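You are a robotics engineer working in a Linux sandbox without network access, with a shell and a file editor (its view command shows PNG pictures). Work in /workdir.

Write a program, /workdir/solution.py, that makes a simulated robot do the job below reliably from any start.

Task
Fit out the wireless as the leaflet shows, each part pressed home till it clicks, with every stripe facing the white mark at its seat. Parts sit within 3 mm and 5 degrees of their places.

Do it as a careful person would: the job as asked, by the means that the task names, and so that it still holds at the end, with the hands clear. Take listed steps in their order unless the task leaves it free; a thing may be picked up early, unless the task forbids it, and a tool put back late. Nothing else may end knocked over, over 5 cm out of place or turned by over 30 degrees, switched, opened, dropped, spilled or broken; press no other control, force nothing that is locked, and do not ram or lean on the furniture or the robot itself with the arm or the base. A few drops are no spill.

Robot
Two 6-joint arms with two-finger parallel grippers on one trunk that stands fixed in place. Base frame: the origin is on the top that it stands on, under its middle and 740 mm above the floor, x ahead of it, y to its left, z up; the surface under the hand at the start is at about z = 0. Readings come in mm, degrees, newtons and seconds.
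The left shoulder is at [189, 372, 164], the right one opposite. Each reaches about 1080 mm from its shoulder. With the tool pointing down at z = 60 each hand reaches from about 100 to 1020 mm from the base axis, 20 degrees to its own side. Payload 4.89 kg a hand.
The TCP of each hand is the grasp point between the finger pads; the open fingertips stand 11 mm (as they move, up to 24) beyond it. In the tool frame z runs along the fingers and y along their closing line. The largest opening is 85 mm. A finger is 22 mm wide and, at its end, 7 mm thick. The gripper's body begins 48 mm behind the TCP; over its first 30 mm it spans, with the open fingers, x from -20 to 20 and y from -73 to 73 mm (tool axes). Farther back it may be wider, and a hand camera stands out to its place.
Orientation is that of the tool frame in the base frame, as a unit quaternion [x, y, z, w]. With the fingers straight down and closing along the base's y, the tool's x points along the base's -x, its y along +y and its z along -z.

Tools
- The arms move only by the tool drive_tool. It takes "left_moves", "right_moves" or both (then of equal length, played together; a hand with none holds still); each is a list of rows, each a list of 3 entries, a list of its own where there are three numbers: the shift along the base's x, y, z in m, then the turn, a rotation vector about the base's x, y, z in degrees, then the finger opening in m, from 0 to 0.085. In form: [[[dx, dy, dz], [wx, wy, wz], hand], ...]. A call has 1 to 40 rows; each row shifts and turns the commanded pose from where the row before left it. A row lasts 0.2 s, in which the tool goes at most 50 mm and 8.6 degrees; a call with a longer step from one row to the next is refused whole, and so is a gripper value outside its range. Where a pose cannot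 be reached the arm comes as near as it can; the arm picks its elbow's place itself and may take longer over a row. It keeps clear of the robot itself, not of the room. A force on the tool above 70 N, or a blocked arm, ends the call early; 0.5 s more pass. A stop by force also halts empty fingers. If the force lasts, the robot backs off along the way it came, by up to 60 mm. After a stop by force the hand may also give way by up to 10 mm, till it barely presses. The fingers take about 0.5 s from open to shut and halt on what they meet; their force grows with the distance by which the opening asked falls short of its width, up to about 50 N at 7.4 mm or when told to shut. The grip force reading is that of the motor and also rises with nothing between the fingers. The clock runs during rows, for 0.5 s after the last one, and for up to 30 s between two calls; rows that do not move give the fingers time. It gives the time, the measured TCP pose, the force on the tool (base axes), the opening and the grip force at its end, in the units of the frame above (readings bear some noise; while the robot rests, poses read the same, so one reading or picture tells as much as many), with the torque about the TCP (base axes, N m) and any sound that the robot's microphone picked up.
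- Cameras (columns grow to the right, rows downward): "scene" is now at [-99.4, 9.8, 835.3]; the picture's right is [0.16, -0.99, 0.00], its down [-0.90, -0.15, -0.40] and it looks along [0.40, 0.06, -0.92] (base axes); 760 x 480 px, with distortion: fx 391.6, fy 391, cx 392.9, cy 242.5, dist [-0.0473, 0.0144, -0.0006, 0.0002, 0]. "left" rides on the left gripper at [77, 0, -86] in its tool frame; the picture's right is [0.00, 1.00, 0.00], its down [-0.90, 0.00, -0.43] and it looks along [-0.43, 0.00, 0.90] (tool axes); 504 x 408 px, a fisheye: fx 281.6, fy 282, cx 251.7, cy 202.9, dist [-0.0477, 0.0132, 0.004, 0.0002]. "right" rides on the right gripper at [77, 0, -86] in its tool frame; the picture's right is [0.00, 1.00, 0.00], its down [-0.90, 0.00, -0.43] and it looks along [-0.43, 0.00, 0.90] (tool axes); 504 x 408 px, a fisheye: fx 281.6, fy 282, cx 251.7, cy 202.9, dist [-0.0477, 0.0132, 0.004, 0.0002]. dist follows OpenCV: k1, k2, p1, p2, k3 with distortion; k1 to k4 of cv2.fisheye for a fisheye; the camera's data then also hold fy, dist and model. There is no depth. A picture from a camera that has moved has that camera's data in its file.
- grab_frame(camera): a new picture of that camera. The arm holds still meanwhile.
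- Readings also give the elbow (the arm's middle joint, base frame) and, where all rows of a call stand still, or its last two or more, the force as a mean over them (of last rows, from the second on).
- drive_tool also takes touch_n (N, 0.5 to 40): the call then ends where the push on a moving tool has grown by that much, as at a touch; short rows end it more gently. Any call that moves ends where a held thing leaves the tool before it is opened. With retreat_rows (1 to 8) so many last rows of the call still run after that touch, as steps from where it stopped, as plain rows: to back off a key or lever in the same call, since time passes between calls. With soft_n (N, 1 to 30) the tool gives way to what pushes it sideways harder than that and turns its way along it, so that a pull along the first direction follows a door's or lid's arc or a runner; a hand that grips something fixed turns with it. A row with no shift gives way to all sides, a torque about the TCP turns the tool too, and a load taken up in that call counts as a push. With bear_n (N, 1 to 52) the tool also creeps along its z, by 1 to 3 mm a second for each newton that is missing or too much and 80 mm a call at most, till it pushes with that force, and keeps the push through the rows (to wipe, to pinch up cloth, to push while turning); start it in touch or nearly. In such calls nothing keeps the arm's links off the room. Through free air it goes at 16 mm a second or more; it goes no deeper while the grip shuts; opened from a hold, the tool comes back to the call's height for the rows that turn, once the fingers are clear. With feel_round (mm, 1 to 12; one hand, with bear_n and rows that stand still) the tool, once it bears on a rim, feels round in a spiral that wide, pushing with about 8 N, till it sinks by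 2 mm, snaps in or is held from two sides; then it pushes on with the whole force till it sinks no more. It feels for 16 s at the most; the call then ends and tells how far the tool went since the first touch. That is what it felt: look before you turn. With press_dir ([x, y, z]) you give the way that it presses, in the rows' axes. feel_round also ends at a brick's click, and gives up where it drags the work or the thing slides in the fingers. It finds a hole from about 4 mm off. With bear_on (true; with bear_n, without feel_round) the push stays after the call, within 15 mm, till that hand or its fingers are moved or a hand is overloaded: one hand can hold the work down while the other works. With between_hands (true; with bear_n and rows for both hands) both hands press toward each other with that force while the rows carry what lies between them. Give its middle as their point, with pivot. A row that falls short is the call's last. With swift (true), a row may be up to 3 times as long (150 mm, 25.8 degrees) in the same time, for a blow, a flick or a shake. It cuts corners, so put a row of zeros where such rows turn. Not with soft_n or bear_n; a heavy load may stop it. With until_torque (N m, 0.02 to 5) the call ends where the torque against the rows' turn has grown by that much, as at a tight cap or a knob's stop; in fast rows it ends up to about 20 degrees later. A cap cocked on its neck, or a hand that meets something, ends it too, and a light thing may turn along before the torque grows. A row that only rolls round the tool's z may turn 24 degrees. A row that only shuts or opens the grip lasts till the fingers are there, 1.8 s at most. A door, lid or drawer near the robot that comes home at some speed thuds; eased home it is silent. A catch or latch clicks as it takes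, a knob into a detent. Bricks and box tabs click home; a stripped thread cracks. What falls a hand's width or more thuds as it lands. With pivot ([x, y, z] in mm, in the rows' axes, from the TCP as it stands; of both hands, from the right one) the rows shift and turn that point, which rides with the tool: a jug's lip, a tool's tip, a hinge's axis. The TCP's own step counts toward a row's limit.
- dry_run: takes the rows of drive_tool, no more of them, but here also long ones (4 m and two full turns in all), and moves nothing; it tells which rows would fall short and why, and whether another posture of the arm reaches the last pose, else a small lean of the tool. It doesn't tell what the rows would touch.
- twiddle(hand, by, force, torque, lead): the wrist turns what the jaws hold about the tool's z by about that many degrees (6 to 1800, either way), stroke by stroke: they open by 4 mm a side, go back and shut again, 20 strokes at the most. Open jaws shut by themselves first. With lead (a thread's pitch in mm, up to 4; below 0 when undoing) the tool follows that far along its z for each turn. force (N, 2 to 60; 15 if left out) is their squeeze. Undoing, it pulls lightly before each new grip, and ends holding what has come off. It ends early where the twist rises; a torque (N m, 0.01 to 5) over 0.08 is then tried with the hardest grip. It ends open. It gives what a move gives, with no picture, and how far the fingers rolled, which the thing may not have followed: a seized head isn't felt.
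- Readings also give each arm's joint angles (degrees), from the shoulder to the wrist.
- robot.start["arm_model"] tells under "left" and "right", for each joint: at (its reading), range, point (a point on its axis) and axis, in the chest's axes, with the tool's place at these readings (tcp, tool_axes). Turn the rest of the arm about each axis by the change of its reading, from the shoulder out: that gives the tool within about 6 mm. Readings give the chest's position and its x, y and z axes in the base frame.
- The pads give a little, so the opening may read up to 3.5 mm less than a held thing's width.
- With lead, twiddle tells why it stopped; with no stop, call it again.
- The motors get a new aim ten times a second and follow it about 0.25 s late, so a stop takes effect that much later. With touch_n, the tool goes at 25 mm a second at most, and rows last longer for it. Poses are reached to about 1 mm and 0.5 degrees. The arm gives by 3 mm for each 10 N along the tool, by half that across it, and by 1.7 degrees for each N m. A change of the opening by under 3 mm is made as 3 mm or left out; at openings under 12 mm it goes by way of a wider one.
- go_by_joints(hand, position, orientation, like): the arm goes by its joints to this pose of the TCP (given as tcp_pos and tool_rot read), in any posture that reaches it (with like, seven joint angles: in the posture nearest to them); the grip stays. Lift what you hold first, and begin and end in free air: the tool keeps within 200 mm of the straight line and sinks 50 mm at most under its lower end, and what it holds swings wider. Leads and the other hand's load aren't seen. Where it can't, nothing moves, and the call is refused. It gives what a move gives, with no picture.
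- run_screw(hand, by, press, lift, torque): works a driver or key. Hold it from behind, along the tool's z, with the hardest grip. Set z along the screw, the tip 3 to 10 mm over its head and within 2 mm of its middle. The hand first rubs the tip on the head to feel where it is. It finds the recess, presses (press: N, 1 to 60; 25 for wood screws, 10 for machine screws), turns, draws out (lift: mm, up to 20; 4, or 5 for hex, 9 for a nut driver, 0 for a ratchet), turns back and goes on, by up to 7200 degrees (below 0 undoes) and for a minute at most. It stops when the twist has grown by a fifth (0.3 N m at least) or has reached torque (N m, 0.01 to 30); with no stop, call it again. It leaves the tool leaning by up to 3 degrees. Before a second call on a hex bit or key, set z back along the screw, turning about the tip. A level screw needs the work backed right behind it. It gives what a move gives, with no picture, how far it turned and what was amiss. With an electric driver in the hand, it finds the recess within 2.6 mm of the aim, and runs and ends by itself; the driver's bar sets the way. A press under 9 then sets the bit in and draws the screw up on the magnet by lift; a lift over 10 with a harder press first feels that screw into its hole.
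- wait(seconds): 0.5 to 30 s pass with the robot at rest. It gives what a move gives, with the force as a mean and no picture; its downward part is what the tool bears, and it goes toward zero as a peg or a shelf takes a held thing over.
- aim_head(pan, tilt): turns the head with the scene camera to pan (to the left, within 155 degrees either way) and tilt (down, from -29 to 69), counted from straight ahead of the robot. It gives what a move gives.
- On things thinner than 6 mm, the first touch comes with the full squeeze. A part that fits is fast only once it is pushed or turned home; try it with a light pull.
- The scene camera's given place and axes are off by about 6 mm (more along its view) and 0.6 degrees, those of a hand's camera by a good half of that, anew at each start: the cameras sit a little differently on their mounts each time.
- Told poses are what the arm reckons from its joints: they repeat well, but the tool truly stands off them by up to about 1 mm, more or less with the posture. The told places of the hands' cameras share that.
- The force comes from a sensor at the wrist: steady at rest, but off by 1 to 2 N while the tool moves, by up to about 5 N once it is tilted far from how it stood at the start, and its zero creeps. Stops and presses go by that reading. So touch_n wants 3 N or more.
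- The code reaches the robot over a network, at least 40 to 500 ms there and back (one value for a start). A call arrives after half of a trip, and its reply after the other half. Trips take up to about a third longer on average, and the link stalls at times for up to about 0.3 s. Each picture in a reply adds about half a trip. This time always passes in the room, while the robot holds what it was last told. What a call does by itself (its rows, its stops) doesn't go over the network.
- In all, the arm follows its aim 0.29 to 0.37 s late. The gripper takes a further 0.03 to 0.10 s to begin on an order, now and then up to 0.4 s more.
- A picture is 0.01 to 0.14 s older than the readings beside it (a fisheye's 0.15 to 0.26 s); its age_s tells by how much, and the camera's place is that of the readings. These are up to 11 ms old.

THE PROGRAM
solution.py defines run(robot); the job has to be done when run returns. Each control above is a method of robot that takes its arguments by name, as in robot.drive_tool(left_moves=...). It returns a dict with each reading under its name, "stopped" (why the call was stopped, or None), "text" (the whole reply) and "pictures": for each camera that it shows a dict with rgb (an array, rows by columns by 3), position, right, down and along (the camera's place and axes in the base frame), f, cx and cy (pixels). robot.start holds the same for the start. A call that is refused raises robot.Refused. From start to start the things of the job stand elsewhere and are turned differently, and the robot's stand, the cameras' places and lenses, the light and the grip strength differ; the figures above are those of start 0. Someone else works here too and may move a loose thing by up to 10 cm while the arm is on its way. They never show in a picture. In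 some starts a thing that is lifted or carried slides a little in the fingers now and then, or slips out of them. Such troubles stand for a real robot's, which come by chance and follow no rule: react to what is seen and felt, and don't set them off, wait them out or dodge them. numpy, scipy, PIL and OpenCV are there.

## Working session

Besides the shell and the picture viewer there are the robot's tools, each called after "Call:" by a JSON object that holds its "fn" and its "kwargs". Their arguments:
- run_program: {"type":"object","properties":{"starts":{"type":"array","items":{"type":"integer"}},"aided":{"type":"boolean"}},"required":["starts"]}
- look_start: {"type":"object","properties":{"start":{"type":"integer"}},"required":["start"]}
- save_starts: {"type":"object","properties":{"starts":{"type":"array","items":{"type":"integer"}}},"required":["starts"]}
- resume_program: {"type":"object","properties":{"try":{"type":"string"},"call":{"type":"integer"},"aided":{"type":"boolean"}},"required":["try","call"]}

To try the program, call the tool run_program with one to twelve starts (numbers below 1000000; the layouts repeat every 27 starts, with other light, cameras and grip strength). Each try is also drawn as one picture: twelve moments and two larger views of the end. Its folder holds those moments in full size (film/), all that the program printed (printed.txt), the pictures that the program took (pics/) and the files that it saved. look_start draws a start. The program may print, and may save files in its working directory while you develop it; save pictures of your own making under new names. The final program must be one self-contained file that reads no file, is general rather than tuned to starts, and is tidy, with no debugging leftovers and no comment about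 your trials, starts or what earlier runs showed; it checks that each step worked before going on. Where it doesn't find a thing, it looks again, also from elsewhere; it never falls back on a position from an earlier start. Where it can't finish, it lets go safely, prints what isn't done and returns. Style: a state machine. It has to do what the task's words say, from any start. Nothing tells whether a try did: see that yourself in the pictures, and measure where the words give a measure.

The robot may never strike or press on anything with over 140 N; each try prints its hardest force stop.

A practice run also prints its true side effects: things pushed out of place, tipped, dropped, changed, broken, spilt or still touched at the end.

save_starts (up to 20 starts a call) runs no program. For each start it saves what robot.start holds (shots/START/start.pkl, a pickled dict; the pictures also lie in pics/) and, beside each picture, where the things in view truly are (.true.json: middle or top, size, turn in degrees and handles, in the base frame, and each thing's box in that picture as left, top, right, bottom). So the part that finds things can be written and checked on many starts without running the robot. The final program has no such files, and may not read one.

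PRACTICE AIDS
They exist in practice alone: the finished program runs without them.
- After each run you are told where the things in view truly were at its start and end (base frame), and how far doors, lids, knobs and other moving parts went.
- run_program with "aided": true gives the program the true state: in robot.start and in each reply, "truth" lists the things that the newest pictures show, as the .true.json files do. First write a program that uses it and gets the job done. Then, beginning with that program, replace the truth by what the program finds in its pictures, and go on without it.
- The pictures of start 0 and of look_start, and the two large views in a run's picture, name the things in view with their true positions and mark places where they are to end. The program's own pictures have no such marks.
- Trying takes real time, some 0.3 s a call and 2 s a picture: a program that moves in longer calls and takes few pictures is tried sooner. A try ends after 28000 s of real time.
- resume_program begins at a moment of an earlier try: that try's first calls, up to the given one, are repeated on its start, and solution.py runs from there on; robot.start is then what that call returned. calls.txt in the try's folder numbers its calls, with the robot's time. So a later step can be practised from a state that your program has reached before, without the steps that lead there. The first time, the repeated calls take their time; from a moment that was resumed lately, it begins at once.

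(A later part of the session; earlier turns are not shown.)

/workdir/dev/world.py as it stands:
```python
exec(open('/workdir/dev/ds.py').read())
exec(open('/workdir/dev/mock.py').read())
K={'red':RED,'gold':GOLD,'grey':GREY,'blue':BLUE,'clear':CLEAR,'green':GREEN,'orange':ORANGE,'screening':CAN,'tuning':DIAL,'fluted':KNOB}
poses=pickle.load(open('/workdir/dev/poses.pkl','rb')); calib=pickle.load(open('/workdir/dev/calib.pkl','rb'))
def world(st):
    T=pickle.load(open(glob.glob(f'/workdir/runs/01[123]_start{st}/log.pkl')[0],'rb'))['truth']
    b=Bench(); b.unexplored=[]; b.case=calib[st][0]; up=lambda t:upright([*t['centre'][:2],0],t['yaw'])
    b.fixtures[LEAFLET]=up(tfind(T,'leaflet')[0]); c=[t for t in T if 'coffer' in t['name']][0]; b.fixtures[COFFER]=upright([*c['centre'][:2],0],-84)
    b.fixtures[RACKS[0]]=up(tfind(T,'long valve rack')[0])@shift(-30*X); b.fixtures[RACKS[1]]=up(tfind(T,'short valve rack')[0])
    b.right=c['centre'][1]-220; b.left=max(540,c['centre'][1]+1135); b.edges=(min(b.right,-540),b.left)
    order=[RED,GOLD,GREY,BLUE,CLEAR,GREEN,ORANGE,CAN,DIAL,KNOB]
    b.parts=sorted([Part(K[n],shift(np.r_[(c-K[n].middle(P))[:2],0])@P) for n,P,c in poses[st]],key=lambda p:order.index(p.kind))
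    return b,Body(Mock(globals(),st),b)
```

```bash
cd /workdir && grep -n "best_fit\|swung" src/* dev/*.py | cut -c1-170; cat src/ia_fallen.py; cat src/k_lookout.py
```

```text
src/h_parts.py:256:def best_fit(kind, sightings, guesses, slack):
src/l_hands.py:25:    def swung(self):
src/l_hands.py:38:        score, pose = best_fit(self.kind, [(view, self.arm.pose) for view in views], guesses, slack)
src/l_hands.py:141:    """Finds the pose of a part that may have swung between the pads, by views from all round."""
src/l_hands.py:142:    arm, kind, guesses, sightings = hold.arm, hold.kind, hold.swung(), []
src/l_hands.py:149:        score, pose = best_fit(kind, sightings, [hold.pose, *guesses], (4, 4, 6, 6, 6))
src/l_hands.py:171:    score, pose = best_fit(hold.kind, [(view, tool)], guesses, (3, 3, 3, 3, 3))
src/m_job.py:48:        self.only_moving = self.surely_in = self.has_swung = False
src/m_job.py:106:        self.empty_places, self.has_swung = [], False
src/m_job.py:187:            plan = givers and best(givers, grips=pick_grips(kind, True, self.has_swung))
src/m_job.py:285:        self.has_swung |= angle_between(self.hold.pose[:3, 2], axis) > 20
dev/findset.py:19:    k=h.kind; g=h.swung(); sc,p=best_fit(k,S,[h.pose,*g],(4,4,6,6,6)); s0,p0=fit_and_score(k,S,h.pose,(4,4,6,6,6))
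dev/fuzz.py:27:best_fit=lambda k,s,g,*a:(rng.choice([1,.3],p=[.85,.15]),g[0])
dev/holdset.py:22:            gs=sorted([h.pose]+list(h.swung()),key=err)[:6]
dev/mocktest.py:8:best_fit=lambda k,s,g,*a:(1,g[0])


# ---------------------------------------------------------------- parts that have fallen

LEVELS = (0.0, RACK_TOP, PLATE, SOCKET_TOP)  # on which they may come to rest


def colour_spots(kind, views, area, things):
    """Points in space, off the things, where the views agree on the part's colour; the likeliest first."""
    cells = np.array([grid(np.arange(*area[:2], 7.0), np.arange(*area[2:], 7.0), z) for z in range(10, 91, 10)])
    likely, seen = np.zeros((2, *cells.shape[:3]), np.float32)
    for view in views:
        near = np.linalg.norm(cells - view.eye, axis=3) < 1.6 * view.eye[2]
        pixels = view.project(cells[near])
        shown = view.shows(cells[near], pixels)
        likely[near] += shown * lookup(view.layer(kind.fillings[-1][1]), pixels)
        seen[near] += shown
    likely = np.array([cv2.blur(level, (3, 3)) - cv2.blur(level, (17, 17)) for level in likely / np.maximum(seen, 2)])
    points = cells.reshape(-1, 3)[np.argsort(-likely, axis=None)[:min(4000, np.sum(likely > 0.15))]]
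    points = points[solid_gap(np.insert(points, 3, 0, 1)[:, None], things) > 6]
    while len(points):
        yield points[0]
        points = points[np.linalg.norm(points[:, :2] - points[0, :2], axis=1) > 40]


@lru_cache(1)
def stances(kind):
    """The ways in which a fallen part may rest on a level, or lean on something, round the origin."""
    slopes = (0, -12, 12, -25, 25) if kind.lies else (kind.side_lean - 90,)
    poses = [kind.resting(0, 0, yaw, slope) for slope in slopes for yaw in range(0, 360, 15)]
    poses = [shift(pose[:3, 2] * [along, along, 0]) @ pose for pose in poses
             for along in (np.arange(-0.4, 0.41, 0.1) * kind.length if kind.lies else [0])]
    on_end = [kind.resting(x, y, 0, lean - kind.lean) for lean in (90, -90) for x, y in [(0, 0), *ring(8, 6)]]
    return np.array(poses + on_end)


def fit_fallen(kind, views, spot, solids):
    """How plainly the views show the part at this spot, resting in any way on the solids; and its pose."""
    def judge(guess):
        score, pose = fit_and_score(kind, sightings, guess, (5, 5, 6, 7, 7))
        gap = solid_gap(place_balls(pose, kind.skin), solids)[0]
        if gap < -8:  # it has slid onto some known thing
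            return 0.0, pose
        tipped = 0 if kind.lies else abs(kind.askew(pose) - kind.askew(guess))
        return score - 0.02 * max(abs(gap) - 3, 0) - 0.005 * tipped, pose

    sightings = [(view, WORLD) for view in best_views(views, spot[None], 4)]
    guesses = np.concatenate([shift([*spot[:2], level]) @ stances(kind) for level in LEVELS])
    guesses = guesses[np.argsort(-colour_fits(kind, sightings, guesses))[:600]]
    guesses = guesses[np.abs(solid_gap(place_balls(guesses, kind.skin), solids)) < 7]
    fits = map(judge, unlike(kind, guesses, 14) if kind.lies else guesses[:40])
    return max(fits, key=lambda fit: fit[0], default=(0.0, shift(spot)))


def unlike(kind, poses, count):
    """The first of the poses, less those that lie nearly like one before them."""
    ends, chosen = place_balls(poses, np.array([[0, 0, 0, 0], [0, 0, kind.length, 0]])), []
    for i in range(len(poses)):
        if len(chosen) < count and np.all(np.linalg.norm(ends[chosen] - ends[i], axis=2).max(1) > 14):
            chosen.append(i)
    return poses[chosen]


# ---------------------------------------------------------------- looking round

SURVEY_HEIGHT = 370.0
FROM_ABOVE = np.concatenate([[-Z], leaning(15, range(0, 360, 60)), leaning(30, range(30, 360, 60))])
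FROM_ABOVE_COSTS = 30 * angle_between(FROM_ABOVE, -Z)


class Lookout:
    """Takes the hand cameras where they are needed, and keeps what is known of the bench up to date."""

    def __init__(self, body, bench):
        self.body, self.bench, self.prints = body, bench, []

    def view_of(self, target, distances, sights=FROM_ABOVE, costs=FROM_ABOVE_COSTS, arms=None):
        goals = self.body.viewpoints(arms or self.body.arms, target, distances, sights, costs)
        return self.body.look(self.body.travel_to_any(goals, rest=3))

    def views_round(self, target, distance):
        """Views of a point from three sides, as far as they can be had."""
        views, asides = [], np.array([0, -25, 25, -50, 50])
        for side in (60, 180, 300):
            sights = np.concatenate([leaning(lean, side + asides) for lean in (34, 20)])
            with contextlib.suppress(NoWay):
                views.append(self.view_of(target, [distance], sights, np.add.outer([0, 700], 12 * abs(asides)).ravel()))
        return views

    def tour(self):
        """Views that between them show the whole bench, each taken where it adds most to those before."""
        body, solids = self.body, self.bench.solids()
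        cells = grid(np.arange(0, 661, 30), np.arange(-780, 781, 30), 20).reshape(-1, 3)
        need = np.where(np.abs(cells[:, 1]) < 660, 2.0, 0.7)

        def worth(eye):
            return np.clip((55 - angle_between(eye - cells, Z)) / 20, 0, 1)

        views, options = [body.look(arm) for arm in body.arms], []
        for arm, view in zip(body.arms, views):
            need -= np.minimum(need, view.shows(cells) * worth(view.eye))
            dx, dy, dyaw = body.rng.uniform(-1, 1, 3) * [20, 40, 20]
            poses = np.array([frame([x + dx, arm.side * y + dy, SURVEY_HEIGHT], -Z, heading(yaw + dyaw))
                              for x in (160, 250, 340, 430) for y in range(-40, 700, 90) for yaw in range(0, 360, 45)])
            q = arm.reach(poses)
            fingers = View(arm.camera, view.picture, place_balls(arm.pose, hand_balls(arm.width))[0]).blocked < 160
            for i in in_order(arm.travel_cost(q), lambda batch: arm.fits(q[batch], solids, TRANSIT_GAP)):
                eye = poses[i] @ arm.camera.mount
                links = np.concatenate([link_balls(arm.hand, q[i])[0], COLUMN_BALLS])
                shown = arm.camera.would_show(eye, cells, links, fingers)
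                options.append((arm, poses[i], q[i], shown * worth(eye[:3, 3])))
        for _ in range(11):
            gains = [np.minimum(shown, need).sum() / (1 + arm.travel_cost(q) / 2500) for arm, _, q, shown in options]
            if max(gains, default=0) < 15:
                break
            arm, pose, _, _ = options.pop(int(np.argmax(gains)))
            try:
                body.travel(arm, pose)
            except NoWay:
                continue
            views.append(body.look(arm))
            need -= np.minimum(need, views[-1].shows(cells) * worth(views[-1].eye))
        return views

    def calibrate(self):
        """Has each camera look at the sockets, turned three ways, and corrects its seat. Returns the views."""
        body, bench, views = self.body, self.bench, []
        for arm in body.arms:
            goals = first(60, body.viewpoints([arm], bench.case[:3, 3] + 60 * Z, [250], FROM_ABOVE, FROM_ABOVE_COSTS))
            for roll in (0, -120, 120):
                goals.sort(key=lambda goal: abs(arm.reach(goal[1])[0, 5] - roll)
                           + 2 * angle_between(goal[1][:3, :3] @ arm.camera.line_of_sight, -Z))
                views.append(body.look(body.travel_to_any(goals, rest=3)))
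        case = fit_case(views, bench.case, [socket_landmark(*socket) for socket in SOCKETS], [], 26, calibrate=True)
        if case is None:
            raise Trouble("the sockets were not made out")
        bench.case, self.prints = case, learn_prints(views, case, case_solids(case)[1:])
        return views

    def landmarks(self):
        """What can be seen of the case's marks, and what may stand in front of them."""
        bench = self.bench
        seated = [part for part in bench.parts if part.seat is not None]
        free = [socket for socket in SOCKETS if not any(np.allclose(part.seat[:2, 3], socket) for part in seated)]
        solids = [solid for part in seated for solid in part.kind.solids(bench.case @ part.seat)]
        solids += [box(bench.case, [x, y, PLATE + 6], [28, 28, 12]) for x, y in SOCKETS]
        return self.prints + [socket_landmark(*socket) for socket in free], solids

    def case_stayed(self, view, held=()):
        """Whether the view shows the case about where it was, or shows too little to tell; its pose is refined."""
        marks, solids = self.landmarks()
        solids += list(held)
        if sum(mark.in_sight(view, self.bench.case, solids) for mark in marks) < 3:
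            return True
        case = fit_case([view], self.bench.case, marks, solids, 6)
        if case is not None:
            self.bench.case = case
        return case is not None

    def find_case_again(self):
        """Finds the case anew, from above, after it was moved."""
        bench = self.bench
        x, y, yaw = *bench.case[:2, 3], bearing(bench.case[:3, 0])
        arms = [arm for arm in self.body.arms if not len(arm.load)]
        for offset in ([0, 0, 0], [-60, 70, 0], [-60, -70, 0]):
            view = self.view_of(np.array([x, y, PLATE]) + offset, [350], arms=arms)
            chart = Map([view], PLATE, (x - 340, x + 340, y - 340, y + 340), 5)
            place = chart.best(CASE_PATTERN, 15, yaw + np.arange(-64, 65, 8))[1]
            before, bench.case = bench.case, upright([place[0], place[1], 0], place[2])
            case = fit_case([view], bench.case, *self.landmarks(), 26)
            bench.case = before if case is None else case
            if case is not None:
                return
        raise Trouble("the case was not found again")

    def find_fallen(self, part, views, area, blank):
        """Has a close look at the likeliest spots for a part that may rest in any way, and sets its pose."""
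        bench, kind = self.bench, part.kind
        things = bench.things(but=[part]) + TRUNK
        fit = partial(fit_fallen, kind, solids=bench.walls()[:1] + things)

        def look_closely(spot, best):
            score, pose = fit(self.views_round(spot, 220) + views, spot)
            print('fallen', np.round(spot), '->', np.round(kind.middle(pose)), round(score, 2), round(kind.askew(pose)))  # DEV
            if score > best:
                part.pose, part.mouth_known = pose, False
                part.pose = pose if part.astray else kind.resting(*kind.place_of(pose))
            return max(score, best)

        best = PLAINLY if part.pose is None else look_closely(part.middle, PLAINLY)
        spots = [] if best > SURELY else first(7, colour_spots(kind, views, area, things + bench.beyond + blank))
        for rough, guess in sorted((fit(views, spot) for spot in spots), key=lambda each: -each[0])[:3]:
            if rough > best - 0.08 and (best == PLAINLY or part.distance(kind.middle(guess)) > 10):
                best = look_closely(kind.middle(guess), best)

    def find_mouth(self, can):
        """Looks at a can's ends, if that can be done, and turns its pose so that the open one is its foot."""
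        darkness, things = [], self.bench.things(but=[can])
        ends = sorted((can.pose, CAN.end_for_end(can.pose)), key=lambda end: np.linalg.norm(end[:2, 3] - [300, 0]))
        for end in ends:
            side = bearing(-end[:3, 2]) + np.array([0, -25, 25])
            sights = np.concatenate([leaning(lean, side) for lean in (40, 30, 22)])
            disc = transform(end, np.insert(ring(14, 6), 2, 0, 1))
            hidden = [any(thing.hides(end[:3, 3] - 250 * sight, disc).any() for thing in things) for sight in sights]
            costs = np.where(hidden, np.inf, np.repeat([0, 300, 900], 3))
            try:
                view = self.view_of(end[:3, 3], [200, 250], sights, costs)
            except NoWay:
                continue
            before = can.middle
            if can not in self.bench.find_parts_near(view, before) or can.distance(before) > 25:
                return
            end = can.pose if can.pose[:3, 2] @ end[:3, 2] > 0 else CAN.end_for_end(can.pose)
            darkness.append((mouth_darkness(view, end), end))
            if not 0.2 < darkness[-1][0] < 0.9:
                break
        if darkness:
            dark, end = max(darkness, key=lambda each: each[0])
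            can.pose, can.mouth_known = end if dark > 0.3 or len(darkness) > 1 else CAN.end_for_end(end), True
```

```bash
cd /workdir && cat src/e_motion.py; grep -v "^  \(refit\|sight\)" runs/033_start118/printed.txt | tail -40
```

```text
# ---------------------------------------------------------------- moving

class Trouble(Exception):
    """A step did not work out."""


class Lost(Trouble):
    """A part is not where it was thought to be."""


class Shifted(Trouble):
    """A part does not sit in the hand as it was thought to."""


class NoWay(Trouble):
    """No free way leads to a pose; nothing has been run into."""


NO_BALLS = np.zeros((0, 4))
TRANSIT_GAP, ARMS_GAP = 25.0, 32.0
GIVE = 0.43  # mm that an arm gives for each newton of a downward push
HARDEST_PUSH = 52.0
CRAMPED = np.array([10, 10, 10, 10, 25, 6])  # degrees from the limits
STRETCHED = 28.0  # degrees of the elbow
SHOULDER_GAP = 6.0
PARKED = np.array([[j1, j2, j3, j2 + j3, 90.0, 0.0] for j1 in range(-80, 101, 20)
                   for j2 in (-25, -10, 5, 20) for j3 in (30, 50, 70, 90, 105) if 10 < j2 + j3 < 95])


class Arm:
    """What is known of one arm: its readings, the opening it was told and what it holds."""

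    def __init__(self, hand, start):
        self.hand, self.other = hand, None
        self.read(start)
        self.opening, self.load = FULLY_OPEN, NO_BALLS
        self.shunned = []  # postures to which no way was found
        self.caution = 0.0  # added to the margins once the arm has fallen short
        self.stop = JOINT_LOW[0]  # how far the first joint can swing outward once all parts are seated
        self.camera = Camera(start["pictures"][hand], self.pose)
        self.side = 1 if hand == "left" else -1

    def read(self, reply):
        self.pose = shift(reply[self.hand + "_tcp_pos"])
        self.pose[:3, :3] = Rotation.from_quat(reply[self.hand + "_tool_rot"]).as_matrix()
        self.q = np.delete(np.array(reply[self.hand + "_joint angles"], float), 2)
        self.width = float(np.clip(reply[self.hand + "_width"], 0, FULLY_OPEN))
        self.force = np.array(reply[self.hand + "_wrist_force"], float)

    @property
    def roll(self):
        """How far the last joint is turned about the tool's z."""
        return -self.side * self.q[5]

    def tool_balls(self):
        return np.concatenate([hand_balls(self.width), self.load])

    def balls(self, q=None, tool=None):
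        """The links and the hand with its load, as they stand or at each row of q."""
        poses = self.pose if q is None else tool_poses(self.hand, q)
        tool = place_balls(poses, self.tool_balls() if tool is None else tool)
        return np.concatenate([link_balls(self.hand, self.q if q is None else q), tool], 1)

    def room_to_robot(self, balls):
        """Room beyond the margins that the links and the hand need to the robot's body."""
        links, tool, own = balls[:, :ALL_LINKS], balls[:, ALL_LINKS:], column(self.hand)
        return np.min([ball_gap(tool, links[:, :NEAR_LINKS]) - 25,
                       ball_gap(links[:, FAR_LINKS + 3:], links[:, :NEAR_LINKS - 3]) - 25,
                       solid_gap(links[:, FAR_LINKS:], own) - 28, solid_gap(tool, own) - 21,
                       solid_gap(balls, column(self.other.hand) + MAST) - 22], 0) - self.caution

    def spare_room(self, balls, solids):
        """The least of that room and of what the links have to spare to the solids."""
        return np.min([self.room_to_robot(balls), solid_gap(balls[:, 3:ALL_LINKS], solids) - 15,
                       solid_gap(balls[:, 2:3], solids) - SHOULDER_GAP], 0)

    def find_stop(self, solids):
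        """Notes how far outward the shoulder can swing before it meets one of the solids."""
        q = np.outer(np.arange(JOINT_LOW[0], 30), np.eye(6)[0])
        barred = solid_gap(link_balls(self.hand, q)[:, 2:3], solids) < SHOULDER_GAP + 2
        self.stop = q[barred, 0].max(initial=JOINT_LOW[0])

    def at_ease(self, q, spare=0.0):
        """Whether each posture is neither past the stop nor stretched out, with so much to spare."""
        return (q[..., 0] >= self.stop + spare) & (q[..., 2] > STRETCHED + spare)

    def travel_cost(self, q):
        """The length of the way to each posture, with extras for those near the joints' limits or not at ease."""
        cramped = np.maximum(CRAMPED - np.minimum(q - JOINT_LOW, JOINT_HIGH - q), 0).sum(-1)
        return np.linalg.norm((q - self.q) * JOINT_TRAVEL, axis=-1) + 25 * cramped + 2e4 * ~self.at_ease(q)

    def reach(self, poses, back=0.0):
        """Joint angles for the poses; NaN unless the hand can also draw back from them by so much."""
        q = joint_angles(self.hand, poses)
        if back:
            q[~(np.abs(joint_angles(self.hand, poses @ shift(-Z * back)) - q).max(1) < 60)] = np.nan
        for posture in self.shunned:
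            q[np.abs(q - posture)[:, :5].max(1) < 12] = np.nan
        return q

    def fits(self, q, solids, gap, tool=None):
        """Whether the arm has room at each posture, with this gap round its hand."""
        balls = self.balls(q, tool)
        roomy = (self.spare_room(balls, solids) > 0) & (solid_gap(balls[:, ALL_LINKS:], solids) > gap)
        return roomy & ~np.isnan(q[:, 0])


def first(count, items):
    return list(itertools.islice(items, count))


def in_order(costs, test, most=1500):
    """The indices that pass the test, the cheapest first; the test is given them in batches."""
    order = np.argsort(costs)[:min(most, np.isfinite(costs).sum())]
    for begin in range(0, len(order), 40):
        batch = order[begin:begin + 40]
        yield from batch[test(batch)]


def joint_line(a, b, step):
    count = max(1, int(np.ceil(np.linalg.norm((b - a) * JOINT_TRAVEL) / step)))
    return a + np.arange(1, count + 1)[:, None] / count * (b - a)


def pose_line(a, b, step=45.0):
    move, rotvec = difference(a, b)
    return between(a, b, max(1, int(np.ceil(max(np.linalg.norm(move) / step, np.linalg.norm(rotvec) / 8)))))


def as_rows(start, poses):
    """Steps (shift, turn) that lead through the poses, each as long as a row may be."""
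    steps, last = [], start
    for pose, following in zip(poses, list(poses[1:]) + [None]):
        if following is not None:
            move, rotvec = difference(last, following)
            if np.linalg.norm(move) < 45 and np.linalg.norm(rotvec) < 8:
                continue
        for part in pose_line(last, pose):
            steps.append(difference(last, part))
            last = part
    return steps


class Body:
    """The two arms: reads them, plans their ways past the things on the bench, and drives them."""

    def __init__(self, robot, bench):
        self.robot, self.bench = robot, bench
        self.left, self.right = self.arms = [Arm(hand, robot.start) for hand in HANDS]
        self.left.other, self.right.other = self.right, self.left
        self.rng = np.random.default_rng(0)
        self.stopped, self.heard = None, ""

    def run_rows(self, arm, steps, rest=2, **options):
        """Plays the steps, then rests. Returns whether they ran to their end."""
        steps = list(steps) + [(np.zeros(3), np.zeros(3))] * rest
        rows = [[(move / 1000).tolist(), rotvec.tolist(), arm.opening / 1000] for move, rotvec in steps]
        for begin in range(0, len(rows), 40):
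            reply = self.robot.drive_tool(**{arm.hand + "_moves": rows[begin:begin + 40]}, **options)
            for each in self.arms:
                each.read(reply)
            self.stopped = reply["stopped"]
            self.heard += str(reply.get("heard") or "")
            for each in self.arms:
                if len(each.load) and each.width < 8:
                    each.load = NO_BALLS
                    raise Trouble(f"a part slipped out of the {each.hand} hand")
            if self.stopped:
                return False
        return True

    def forget_shunned(self):
        self.left.shunned, self.right.shunned = [], []

    def clicked(self):
        return "snap" in self.heard or "click" in self.heard

    def follow(self, arm, poses, rest=2, **options):
        """Drives through the poses; anything that keeps the hand from the last is trouble."""
        if not self.run_rows(arm, as_rows(arm.pose, poses), rest, **options):
            raise Trouble(f"the {arm.hand} arm was stopped: {self.stopped}")
        move, rotvec = difference(arm.pose, poses[-1])
        if np.linalg.norm(move) > 8 or np.linalg.norm(rotvec) > 4:
            arm.caution = min(arm.caution + 8, 24)
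            raise NoWay(f"the {arm.hand} arm fell short")

    def glide(self, arm, goal, rest=2, **options):
        self.follow(arm, pose_line(arm.pose, goal), rest, **options)

    def settle(self, arm, goal):
        """Takes out what is left of the way to a pose."""
        move, rotvec = difference(arm.pose, goal)
        if np.linalg.norm(move) > 0.4 or np.linalg.norm(rotvec) > 0.25:
            self.glide(arm, goal)

    def feel(self, arm, goal, force):
        """Goes slowly toward a pose. Returns whether a touch ended the way."""
        return not self.run_rows(arm, as_rows(arm.pose, pose_line(arm.pose, goal, 20)), touch_n=force)

    def push_home(self, arm, free, most_way):
        """Pushes down harder and harder, yielding sideways, till a click. Free is the force read in free air.

        Returns whether it clicked; it gives up once the hand has sunk by most_way, or at the hardest push.
        """
        top = arm.pose[2, 3]
        while not self.clicked() and arm.force[2] - free[2] < HARDEST_PUSH and top - arm.pose[2, 3] < most_way:
            step = np.append(np.clip(0.05 * (arm.force - free)[:2], -0.4, 0.4), -2.0)
            if not self.run_rows(arm, [(step, np.zeros(3))] * 2, rest=1):
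                break
            print('  push', round(arm.pose[2, 3] - top, 1), arm.force, self.heard)  # DEV
        self.ease_off(arm, free)
        return self.clicked()

    def ease_off(self, arm, free):
        """Raises the hand till it no longer pushes down."""
        self.run_rows(arm, [(Z * (GIVE * max(arm.force[2] - free[2], 0) + 0.4), np.zeros(3))], rest=2)

    def swivel(self, arm, axis, angle, step=4.0, **options):
        """Turns the hand about the upright through a point. Returns whether it got all the way."""
        turns = spins(np.linspace(0, angle, int(np.ceil(abs(angle) / step)) + 1))
        poses = shift(axis) @ turns @ shift(-axis) @ arm.pose
        return self.run_rows(arm, [difference(a, b) for a, b in zip(poses, poses[1:])], **options)

    def roll(self, arm, angle):
        """Rolls the hand to this angle of its last joint."""
        by = angle - arm.roll
        count = int(np.ceil(abs(by) / 20))
        if count and not self.run_rows(arm, [(np.zeros(3), arm.pose[:3, 2] * by / count)] * count, 3):
            raise Trouble(f"the {arm.hand} hand was stopped: {self.stopped}")

    def set_opening(self, arm, opening):
        opening = float(np.clip(opening, 0, FULLY_OPEN))
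        if abs(opening - arm.opening) > 0.5:
            arm.opening = opening
            self.run_rows(arm, [], rest=3)

    def look(self, arm):
        picture = self.robot.grab_frame(camera=arm.hand)["pictures"][arm.hand]
        balls = np.concatenate([each.balls(tool=hand_balls(each.width))[0] for each in self.arms])
        return View(arm.camera, picture, balls)

    def route(self, arm, goal, mind_other):
        """Joint angles along a free way to the goal's, or None. The margins are less only near a tight end."""
        solids, tool, other = self.bench.solids(), arm.tool_balls(), arm.other.balls()

        def gaps(q):
            balls = arm.balls(q, tool)
            return np.stack([arm.spare_room(balls, solids), solid_gap(balls[:, ALL_LINKS:], solids),
                             ball_gap(balls, other) if mind_other else np.full(len(q), 60.0)], 1)

        ends = np.array([arm.q, goal])
        at_ends, margins = gaps(ends) - 2, [0.0, TRANSIT_GAP, ARMS_GAP + arm.caution]
        for widening in (0.08, 0.0):
            def free(q):
                away = np.linalg.norm((q[:, None] - ends) * JOINT_TRAVEL, axis=2, keepdims=True)
                return np.all(gaps(q) >= np.minimum(margins, (at_ends + widening * away).min(1)), 1)

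            way = self.find_way(arm, goal, free)
            if way is not None:
                return way
        return None

    def find_way(self, arm, goal, free):
        """The straight way by the joints, or else the shortest detour, whose postures are all free; or None."""
        direct = joint_line(arm.q, goal, 30)
        if free(direct).all():
            return direct
        nodes = self.waypoints(arm, goal)
        nodes = np.concatenate([[arm.q, goal], nodes[free(nodes)]])
        lengths = np.linalg.norm((nodes[:, None] - nodes) * JOINT_TRAVEL, axis=2) + 60
        lengths[0, 1] = lengths[1, 0] = np.inf
        passed = set()
        for _ in range(120):
            before = dijkstra(lengths, indices=1, return_predecessors=True)[1]
            if before[0] < 0:
                break
            chain = [0]
            while chain[-1] != 1:
                chain.append(before[chain[-1]])
            for a, b in zip(chain, chain[1:]):
                if (a, b) not in passed:
                    if not free(joint_line(nodes[a], nodes[b], 30)).all():
                        lengths[a, b] = lengths[b, a] = np.inf
                        break
                    passed.add((a, b))
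            else:
                return np.concatenate([joint_line(nodes[a], nodes[b], 30) for a, b in zip(chain, chain[1:])])
        return None

    def waypoints(self, arm, goal):
        """Postures that a detour may pass: the ends and the way between them, raised and scattered; and parked ones."""
        shares = np.concatenate([[0, 0, 0, 1, 1, 1], self.rng.uniform(0, 1, 90)])[:, None]
        q = arm.q + shares * (goal - arm.q)
        q[6:66] += self.rng.normal(0, 1, (60, 6)) * [12, 8, 8, 10, 8, 15]
        q[66:, 0] += self.rng.uniform(-45, 20, 30)
        q[66:, 1:5] = self.rng.choice(PARKED, 30)[:, 1:5]
        poses = tool_poses(arm.hand, q)
        poses[:66, 2, 3] += np.concatenate([[50, 120, 220] * 2, self.rng.uniform(0, 220, 60)])
        q = joint_angles(arm.hand, poses)
        return q[~np.isnan(q[:, 0])]

    def go_along(self, arm, way, last, rest):
        fine = np.concatenate([joint_line(a, b, 8) for a, b in zip([arm.q, *way], way)])
        poses = tool_poses(arm.hand, fine)
        poses[-1] = poses[-1] if last is None else last
        self.follow(arm, poses, rest)

    def make_way(self, arm, balls):
        """Parks the arm clear of the balls (n x k x 4), unless it is clear of them already."""
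        balls = balls[::max(1, len(balls) // 12)][None, :, :].reshape(1, -1, 4)
        if ball_gap(arm.balls(), balls, 80.0)[0] >= 48 + arm.other.caution:
            return
        parked = PARKED.copy()
        parked[:, 5] = arm.q[5]
        parked = parked[arm.fits(parked, self.bench.solids(), TRANSIT_GAP)]
        places = arm.balls(parked)
        gap = np.minimum(ball_gap(places, balls, 80.0), ball_gap(places, arm.other.balls(), 80.0))
        cost = np.where(gap > ARMS_GAP, arm.travel_cost(parked) - 30 * gap, np.inf)
        for best in np.argsort(cost)[:3]:
            way = self.route(arm, parked[best], True) if np.isfinite(cost[best]) else None
            if way is not None:
                return self.go_along(arm, way, None, 1)

    def travel(self, arm, goal, rest=2, keep_other=False, then=None):
        """Goes to a pose by a free way. The other arm makes way, also for the poses in then, unless it is kept."""
        q = joint_angles(arm.hand, goal)[0]
        way = None if np.isnan(q[0]) else self.route(arm, q, keep_other)
        if way is not None and not keep_other:
            swept = arm.balls(way)
            later = [] if then is None else [arm.balls(joint_angles(arm.hand, then))]
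            self.make_way(arm.other, np.concatenate([swept[::-1]] + later))
            gaps = ball_gap(swept, arm.other.balls())
            if gaps.min() < ARMS_GAP + arm.caution:
                way = self.route(arm, q, True) if gaps[-1] > TRANSIT_GAP else None
        if way is None:
            arm.shunned += [] if keep_other else [q]
            raise NoWay(f"no free way for the {arm.hand} arm")
        self.go_along(arm, way, goal, rest)

    def travel_to_any(self, goals, **options):
        """Goes to the first of the goals (arm, pose) to which there is a way, and returns that arm."""
        for arm, pose in itertools.islice(goals, 6):
            try:
                self.travel(arm, pose, **options)
                return arm
            except NoWay:
                continue
        raise NoWay("no place to go to can be reached")

    def viewpoints(self, arms, target, distances, sights, costs=0.0, holder=None, held=None):
        """Arms and poses that show the target along one of the sights, the handiest first.

        The costs go with the sights. The arm keeps clear of the balls in holder and held, the sight of the former.
        """
        yaws, solids = np.arange(0, 360, 24), self.bench.solids()
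        costs = np.tile(np.repeat(np.broadcast_to(costs, len(sights)), len(yaws)), len(distances))

        def options(arm):
            poses = arm.camera.aims(target, distances, sights, yaws)
            q, eyes = arm.reach(poses), (poses @ arm.camera.mount)[:, :3, 3]

            def test(batch):
                balls, out = arm.balls(q[batch]), eyes[batch] - target
                sight = beads(target + 45 * unit(out), target + 0.7 * out, 6, 14)
                good = arm.fits(q[batch], solids, TRANSIT_GAP - 5) & (ball_gap(sight, balls[:, :ALL_LINKS]) > 10)
                good &= solid_gap(sight, TRUNK + self.bench.tall_things()) > 0
                if holder is not None:
                    good &= ball_gap(balls, np.concatenate([holder, held])[None]) > ARMS_GAP + arm.caution
                    good &= ball_gap(sight, holder[None]) > 0
                return good

            total = arm.travel_cost(q) + costs
            return ((total[i], arm.hand, i, arm, poses[i]) for i in in_order(total, test))

        return (option[-2:] for option in heapq.merge(*map(options, arms)))
Not done: clear valve at V4
Not done: green coil at LONG
Not done: orange coil at MEDIUM
Not done: can at LONG
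Not done: can at MEDIUM
Not done: dial at its shaft
Not done: knob at VOLUME
Not done: knob at TONE
end 649.5 cpu 36 MB 237
```

```bash
cd /workdir && grep -n "clear" runs/033_start118/printed.txt | head; grep -n -A45 -m1 "refit 0.48" runs/033_start118/trace.txt | cut -c1-160; cat dev/fuzz.py
```

```text
1:Not done: clear valve at V4
137:  refit 0.48
138-pass_to_top: the clear valve is not plainly seen in the hand
139-[599s cpu32 #65] recover 
140-[602s cpu32 #65] find_in_hand 
141-  found 0.58 95
142-[612s cpu33 #68] pass_to_top 
143-pass_to_top: the hands can't meet
144-[612s cpu33 #68] recover 
145-[615s cpu33 #68] lay_down 
146-lay_down: no place to go to can be reached
147-[615s cpu33 #68] recover 
148-[617s cpu33 #68] lay_down 
149-lay_down: no place to go to can be reached
150-[617s cpu34 #68] recover 
151-[618s cpu34 #68] pass_to_top 
152-pass_to_top: the hands can't meet
153-[618s cpu34 #68] recover 
154-[620s cpu34 #68] lay_down 
155-lay_down: no place to go to can be reached
156-[620s cpu34 #68] recover 
157-[621s cpu34 #68] lay_down 
158-lay_down: no place to go to can be reached
159-[621s cpu34 #68] recover 
160-[622s cpu34 #68] pass_to_top 
161-pass_to_top: the hands can't meet
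162-[622s cpu34 #68] recover 
163-[624s cpu34 #68] lay_down 
164-lay_down: no place to go to can be reached
165-[624s cpu34 #68] recover 
166-[625s cpu34 #68] lay_down 
167-lay_down: no place to go to can be reached
168-[625s cpu35 #68] recover 
169-[627s cpu35 #68] pass_to_top 
170-pass_to_top: the hands can't meet
171-[627s cpu35 #68] recover 
172-[628s cpu35 #68] lay_down 
173-lay_down: no place to go to can be reached
174-[628s cpu35 #68] recover 
175-[630s cpu35 #68] lay_down 
176-lay_down: no place to go to can be reached
177-[630s cpu35 #68] recover 
178-[631s cpu35 #68] lay_down 
179-lay_down: no place to go to can be reached
180-[631s cpu35 #68] recover 
181-[633s cpu35 #68] lay_down 
182-lay_down: no place to go to can be reached
"""fuzz.py "[layouts]" seed : the state machine with random failures; looks for crashes and endless loops"""
import sys
_a=sys.argv[1:]; sys.argv=sys.argv[:1]
exec(open('/workdir/dev/world.py').read())
import collections,traceback
rng=np.random.default_rng(int(_a[1])); P=lambda p:rng.random()<p
_p=print; print=lambda *a:None
class V: pass
Body.look=lambda self,arm:V()
def near(self,view,point,reach=150,blank=()):
    for p in self.loose_parts():
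        if p.pose is None and p is JOB.part and JOB.hold is None and P(.6): p.pose=p.kind.resting(*p.kind.place_of(HOME[p]))
    return [p for p in self.loose_parts() if p.pose is not None and P(.9)]
Bench.find_parts_near=near
Bench.find_parts=lambda self,views,area,wanted,blank=():near(self,0,0)
Bench.find_fixtures=lambda *a:None
Lookout.tour=lambda self:[V()]
def again(self):
    if P(.2): raise Trouble('the case was not found again')
Lookout.find_case_again=again
def fallen(self,part,views,area,blank):
    if P(.8):
        k=part.kind; x,y,yaw=k.place_of(HOME[part]); part.mouth_known=False
        part.pose=k.resting(x,y,yaw) if P(.7) else k.resting(x,y,rng.uniform(0,360),rng.choice([90-k.lean,-90-k.lean]) if k.lies else rng.choice([k.side_lean-90,-180]))
Lookout.find_fallen=fallen
Hold.refit=lambda self,*a:rng.choice([1,0.5],p=[.85,.15])
best_fit=lambda k,s,g,*a:(rng.choice([1,.3],p=[.85,.15]),g[0])
Part.shows_in=lambda *a:P(.9)
Lookout.case_stayed=lambda *a:P(.93)
mouth_darkness=lambda *a:rng.choice([0,.5,1.])
_take=take
def take(body,arm,kind,grip,from_top):
    body.robot.hold[arm.hand]=grip.width-.4 if P(.93) else 0; return _take(body,arm,kind,grip,from_top)
def measure(body,hold):
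    for r in present(body,hold.arm,hold.kind.hold-foot_height(hold.kind)-12,[150,180]):
        body.roll(hold.arm,r)
        if P(.03): raise Shifted('not where it should be in the hand')
    if hold.kind.striped:
        if P(.05): raise Trouble('stripe not made out')
        if not hold.stripe_known: hold.pose=hold.pose@turn(Z*rng.uniform(0,360)); hold.stripe_known=True
dial_turned=lambda views,pose:(pose@turn(Z*rng.choice([0,0,3])),1)
fit_outline=lambda k,s,p,*a,**kw:(p,rng.choice([1,0],p=[.7,.3]))
stripe_off=lambda *a:0
_drive=Mock.drive_tool
def drive(s,left_moves=None,right_moves=None,**k):
    h='left' if left_moves else 'right'; rows=left_moves or right_moves; why=None; now=STATE[0]
    if P(.002): raise s.Refused('refused')
    if P(.004): rows,why=rows[:rng.integers(1,len(rows)+1)],'force'
    elif 'touch_n' in k and P(.06): rows,why=rows[:rng.integers(1,len(rows)+1)],'touch'
    elif 'until_torque' in k and P(.9) and len(rows)>10: rows,why=rows[:len(rows)//2],'torque'
    elif 'touch_n' in k and now=='lower' and JOB.hold:
        z=JOB.height_over_seat()
        if z+sum(r[0][2] for r in rows)*1000<0: rows,why=[[[0,0,(min(z,TOUCH[0])-z)/1000/3],[0,0,0],rows[0][2]]]*3,'touch'
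    if 'feel_round' in k and P(.7): rows=[[[0,0,(1.5-JOB.height_over_seat())/1000/3],[0,0,0],rows[0][2]]]*3
    if P(.004):
        for a in ('left','right'):
            if P(.7): s.hold[a]=0; s.r[a+'_width']=0 if getattr(JOB.body,a).opening==0 else s.r[a+'_width']
    r=_drive(s,**{h+'_moves':rows}); r['stopped']=why
    r['heard']='snap' if now in('press','tamp') and P(.5) or now in('lower','feel_round','turn_dial') and P(.01) else None
    return r
Mock.drive_tool=drive
STATE=['']; TOUCH=[1.5]; cnt=collections.Counter()
def _wrap(name):
    f=getattr(Job,name)
    def g(self):
        if name=='next_step' and self.step and self.step not in self.done and not self.step.fetches: _p('  LEFT',self.step.kind.name,self.troubles,TRAIL[-6:])
        STATE[0]=name; cnt[name]+=1; TRAIL.append(name)
        if name=='lower': TOUCH[0]=rng.choice([1.5,1.5,1.5,7,14,65 if self.step.kind is CAN else 12])
        if name=='recover': TRAIL.append(f'({self.trouble})')
        if len(TRAIL)>2500: raise RuntimeError('endless')
        return f(self)
    g.__name__=name; setattr(Job,name,g)
for _n in 'plan_ahead next_step search approach grasp find_in_hand pass_to_top pass_back measure lay_down come_over_seat lower feel_round align centre_key turn_dial press tamp inspect recover finish'.split(): _wrap(_n)
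for st in eval(_a[0]):
    b,body=world(st); JOB=job=Job(body.robot); job.bench,job.body=b,body; job.lookout=Lookout(body,b); TRAIL=[]
    HOME={p:p.pose for p in b.parts}; body.robot.hold=dict(left=0,right=0); t0=time.process_time()
    for a in body.arms: b.make_room_for(a.balls()[0])
    job.survey=job.plan_ahead
    try: job.run()
    except Exception: _p(''.join(traceback.format_exc().splitlines(True)[-9:]),TRAIL[-14:])
    _p(st,f'cpu{time.process_time()-t0:.0f} states{len(TRAIL)}',[s.kind.name for s in STEPS if s not in job.done],flush=True)
_p(dict(cnt))
```

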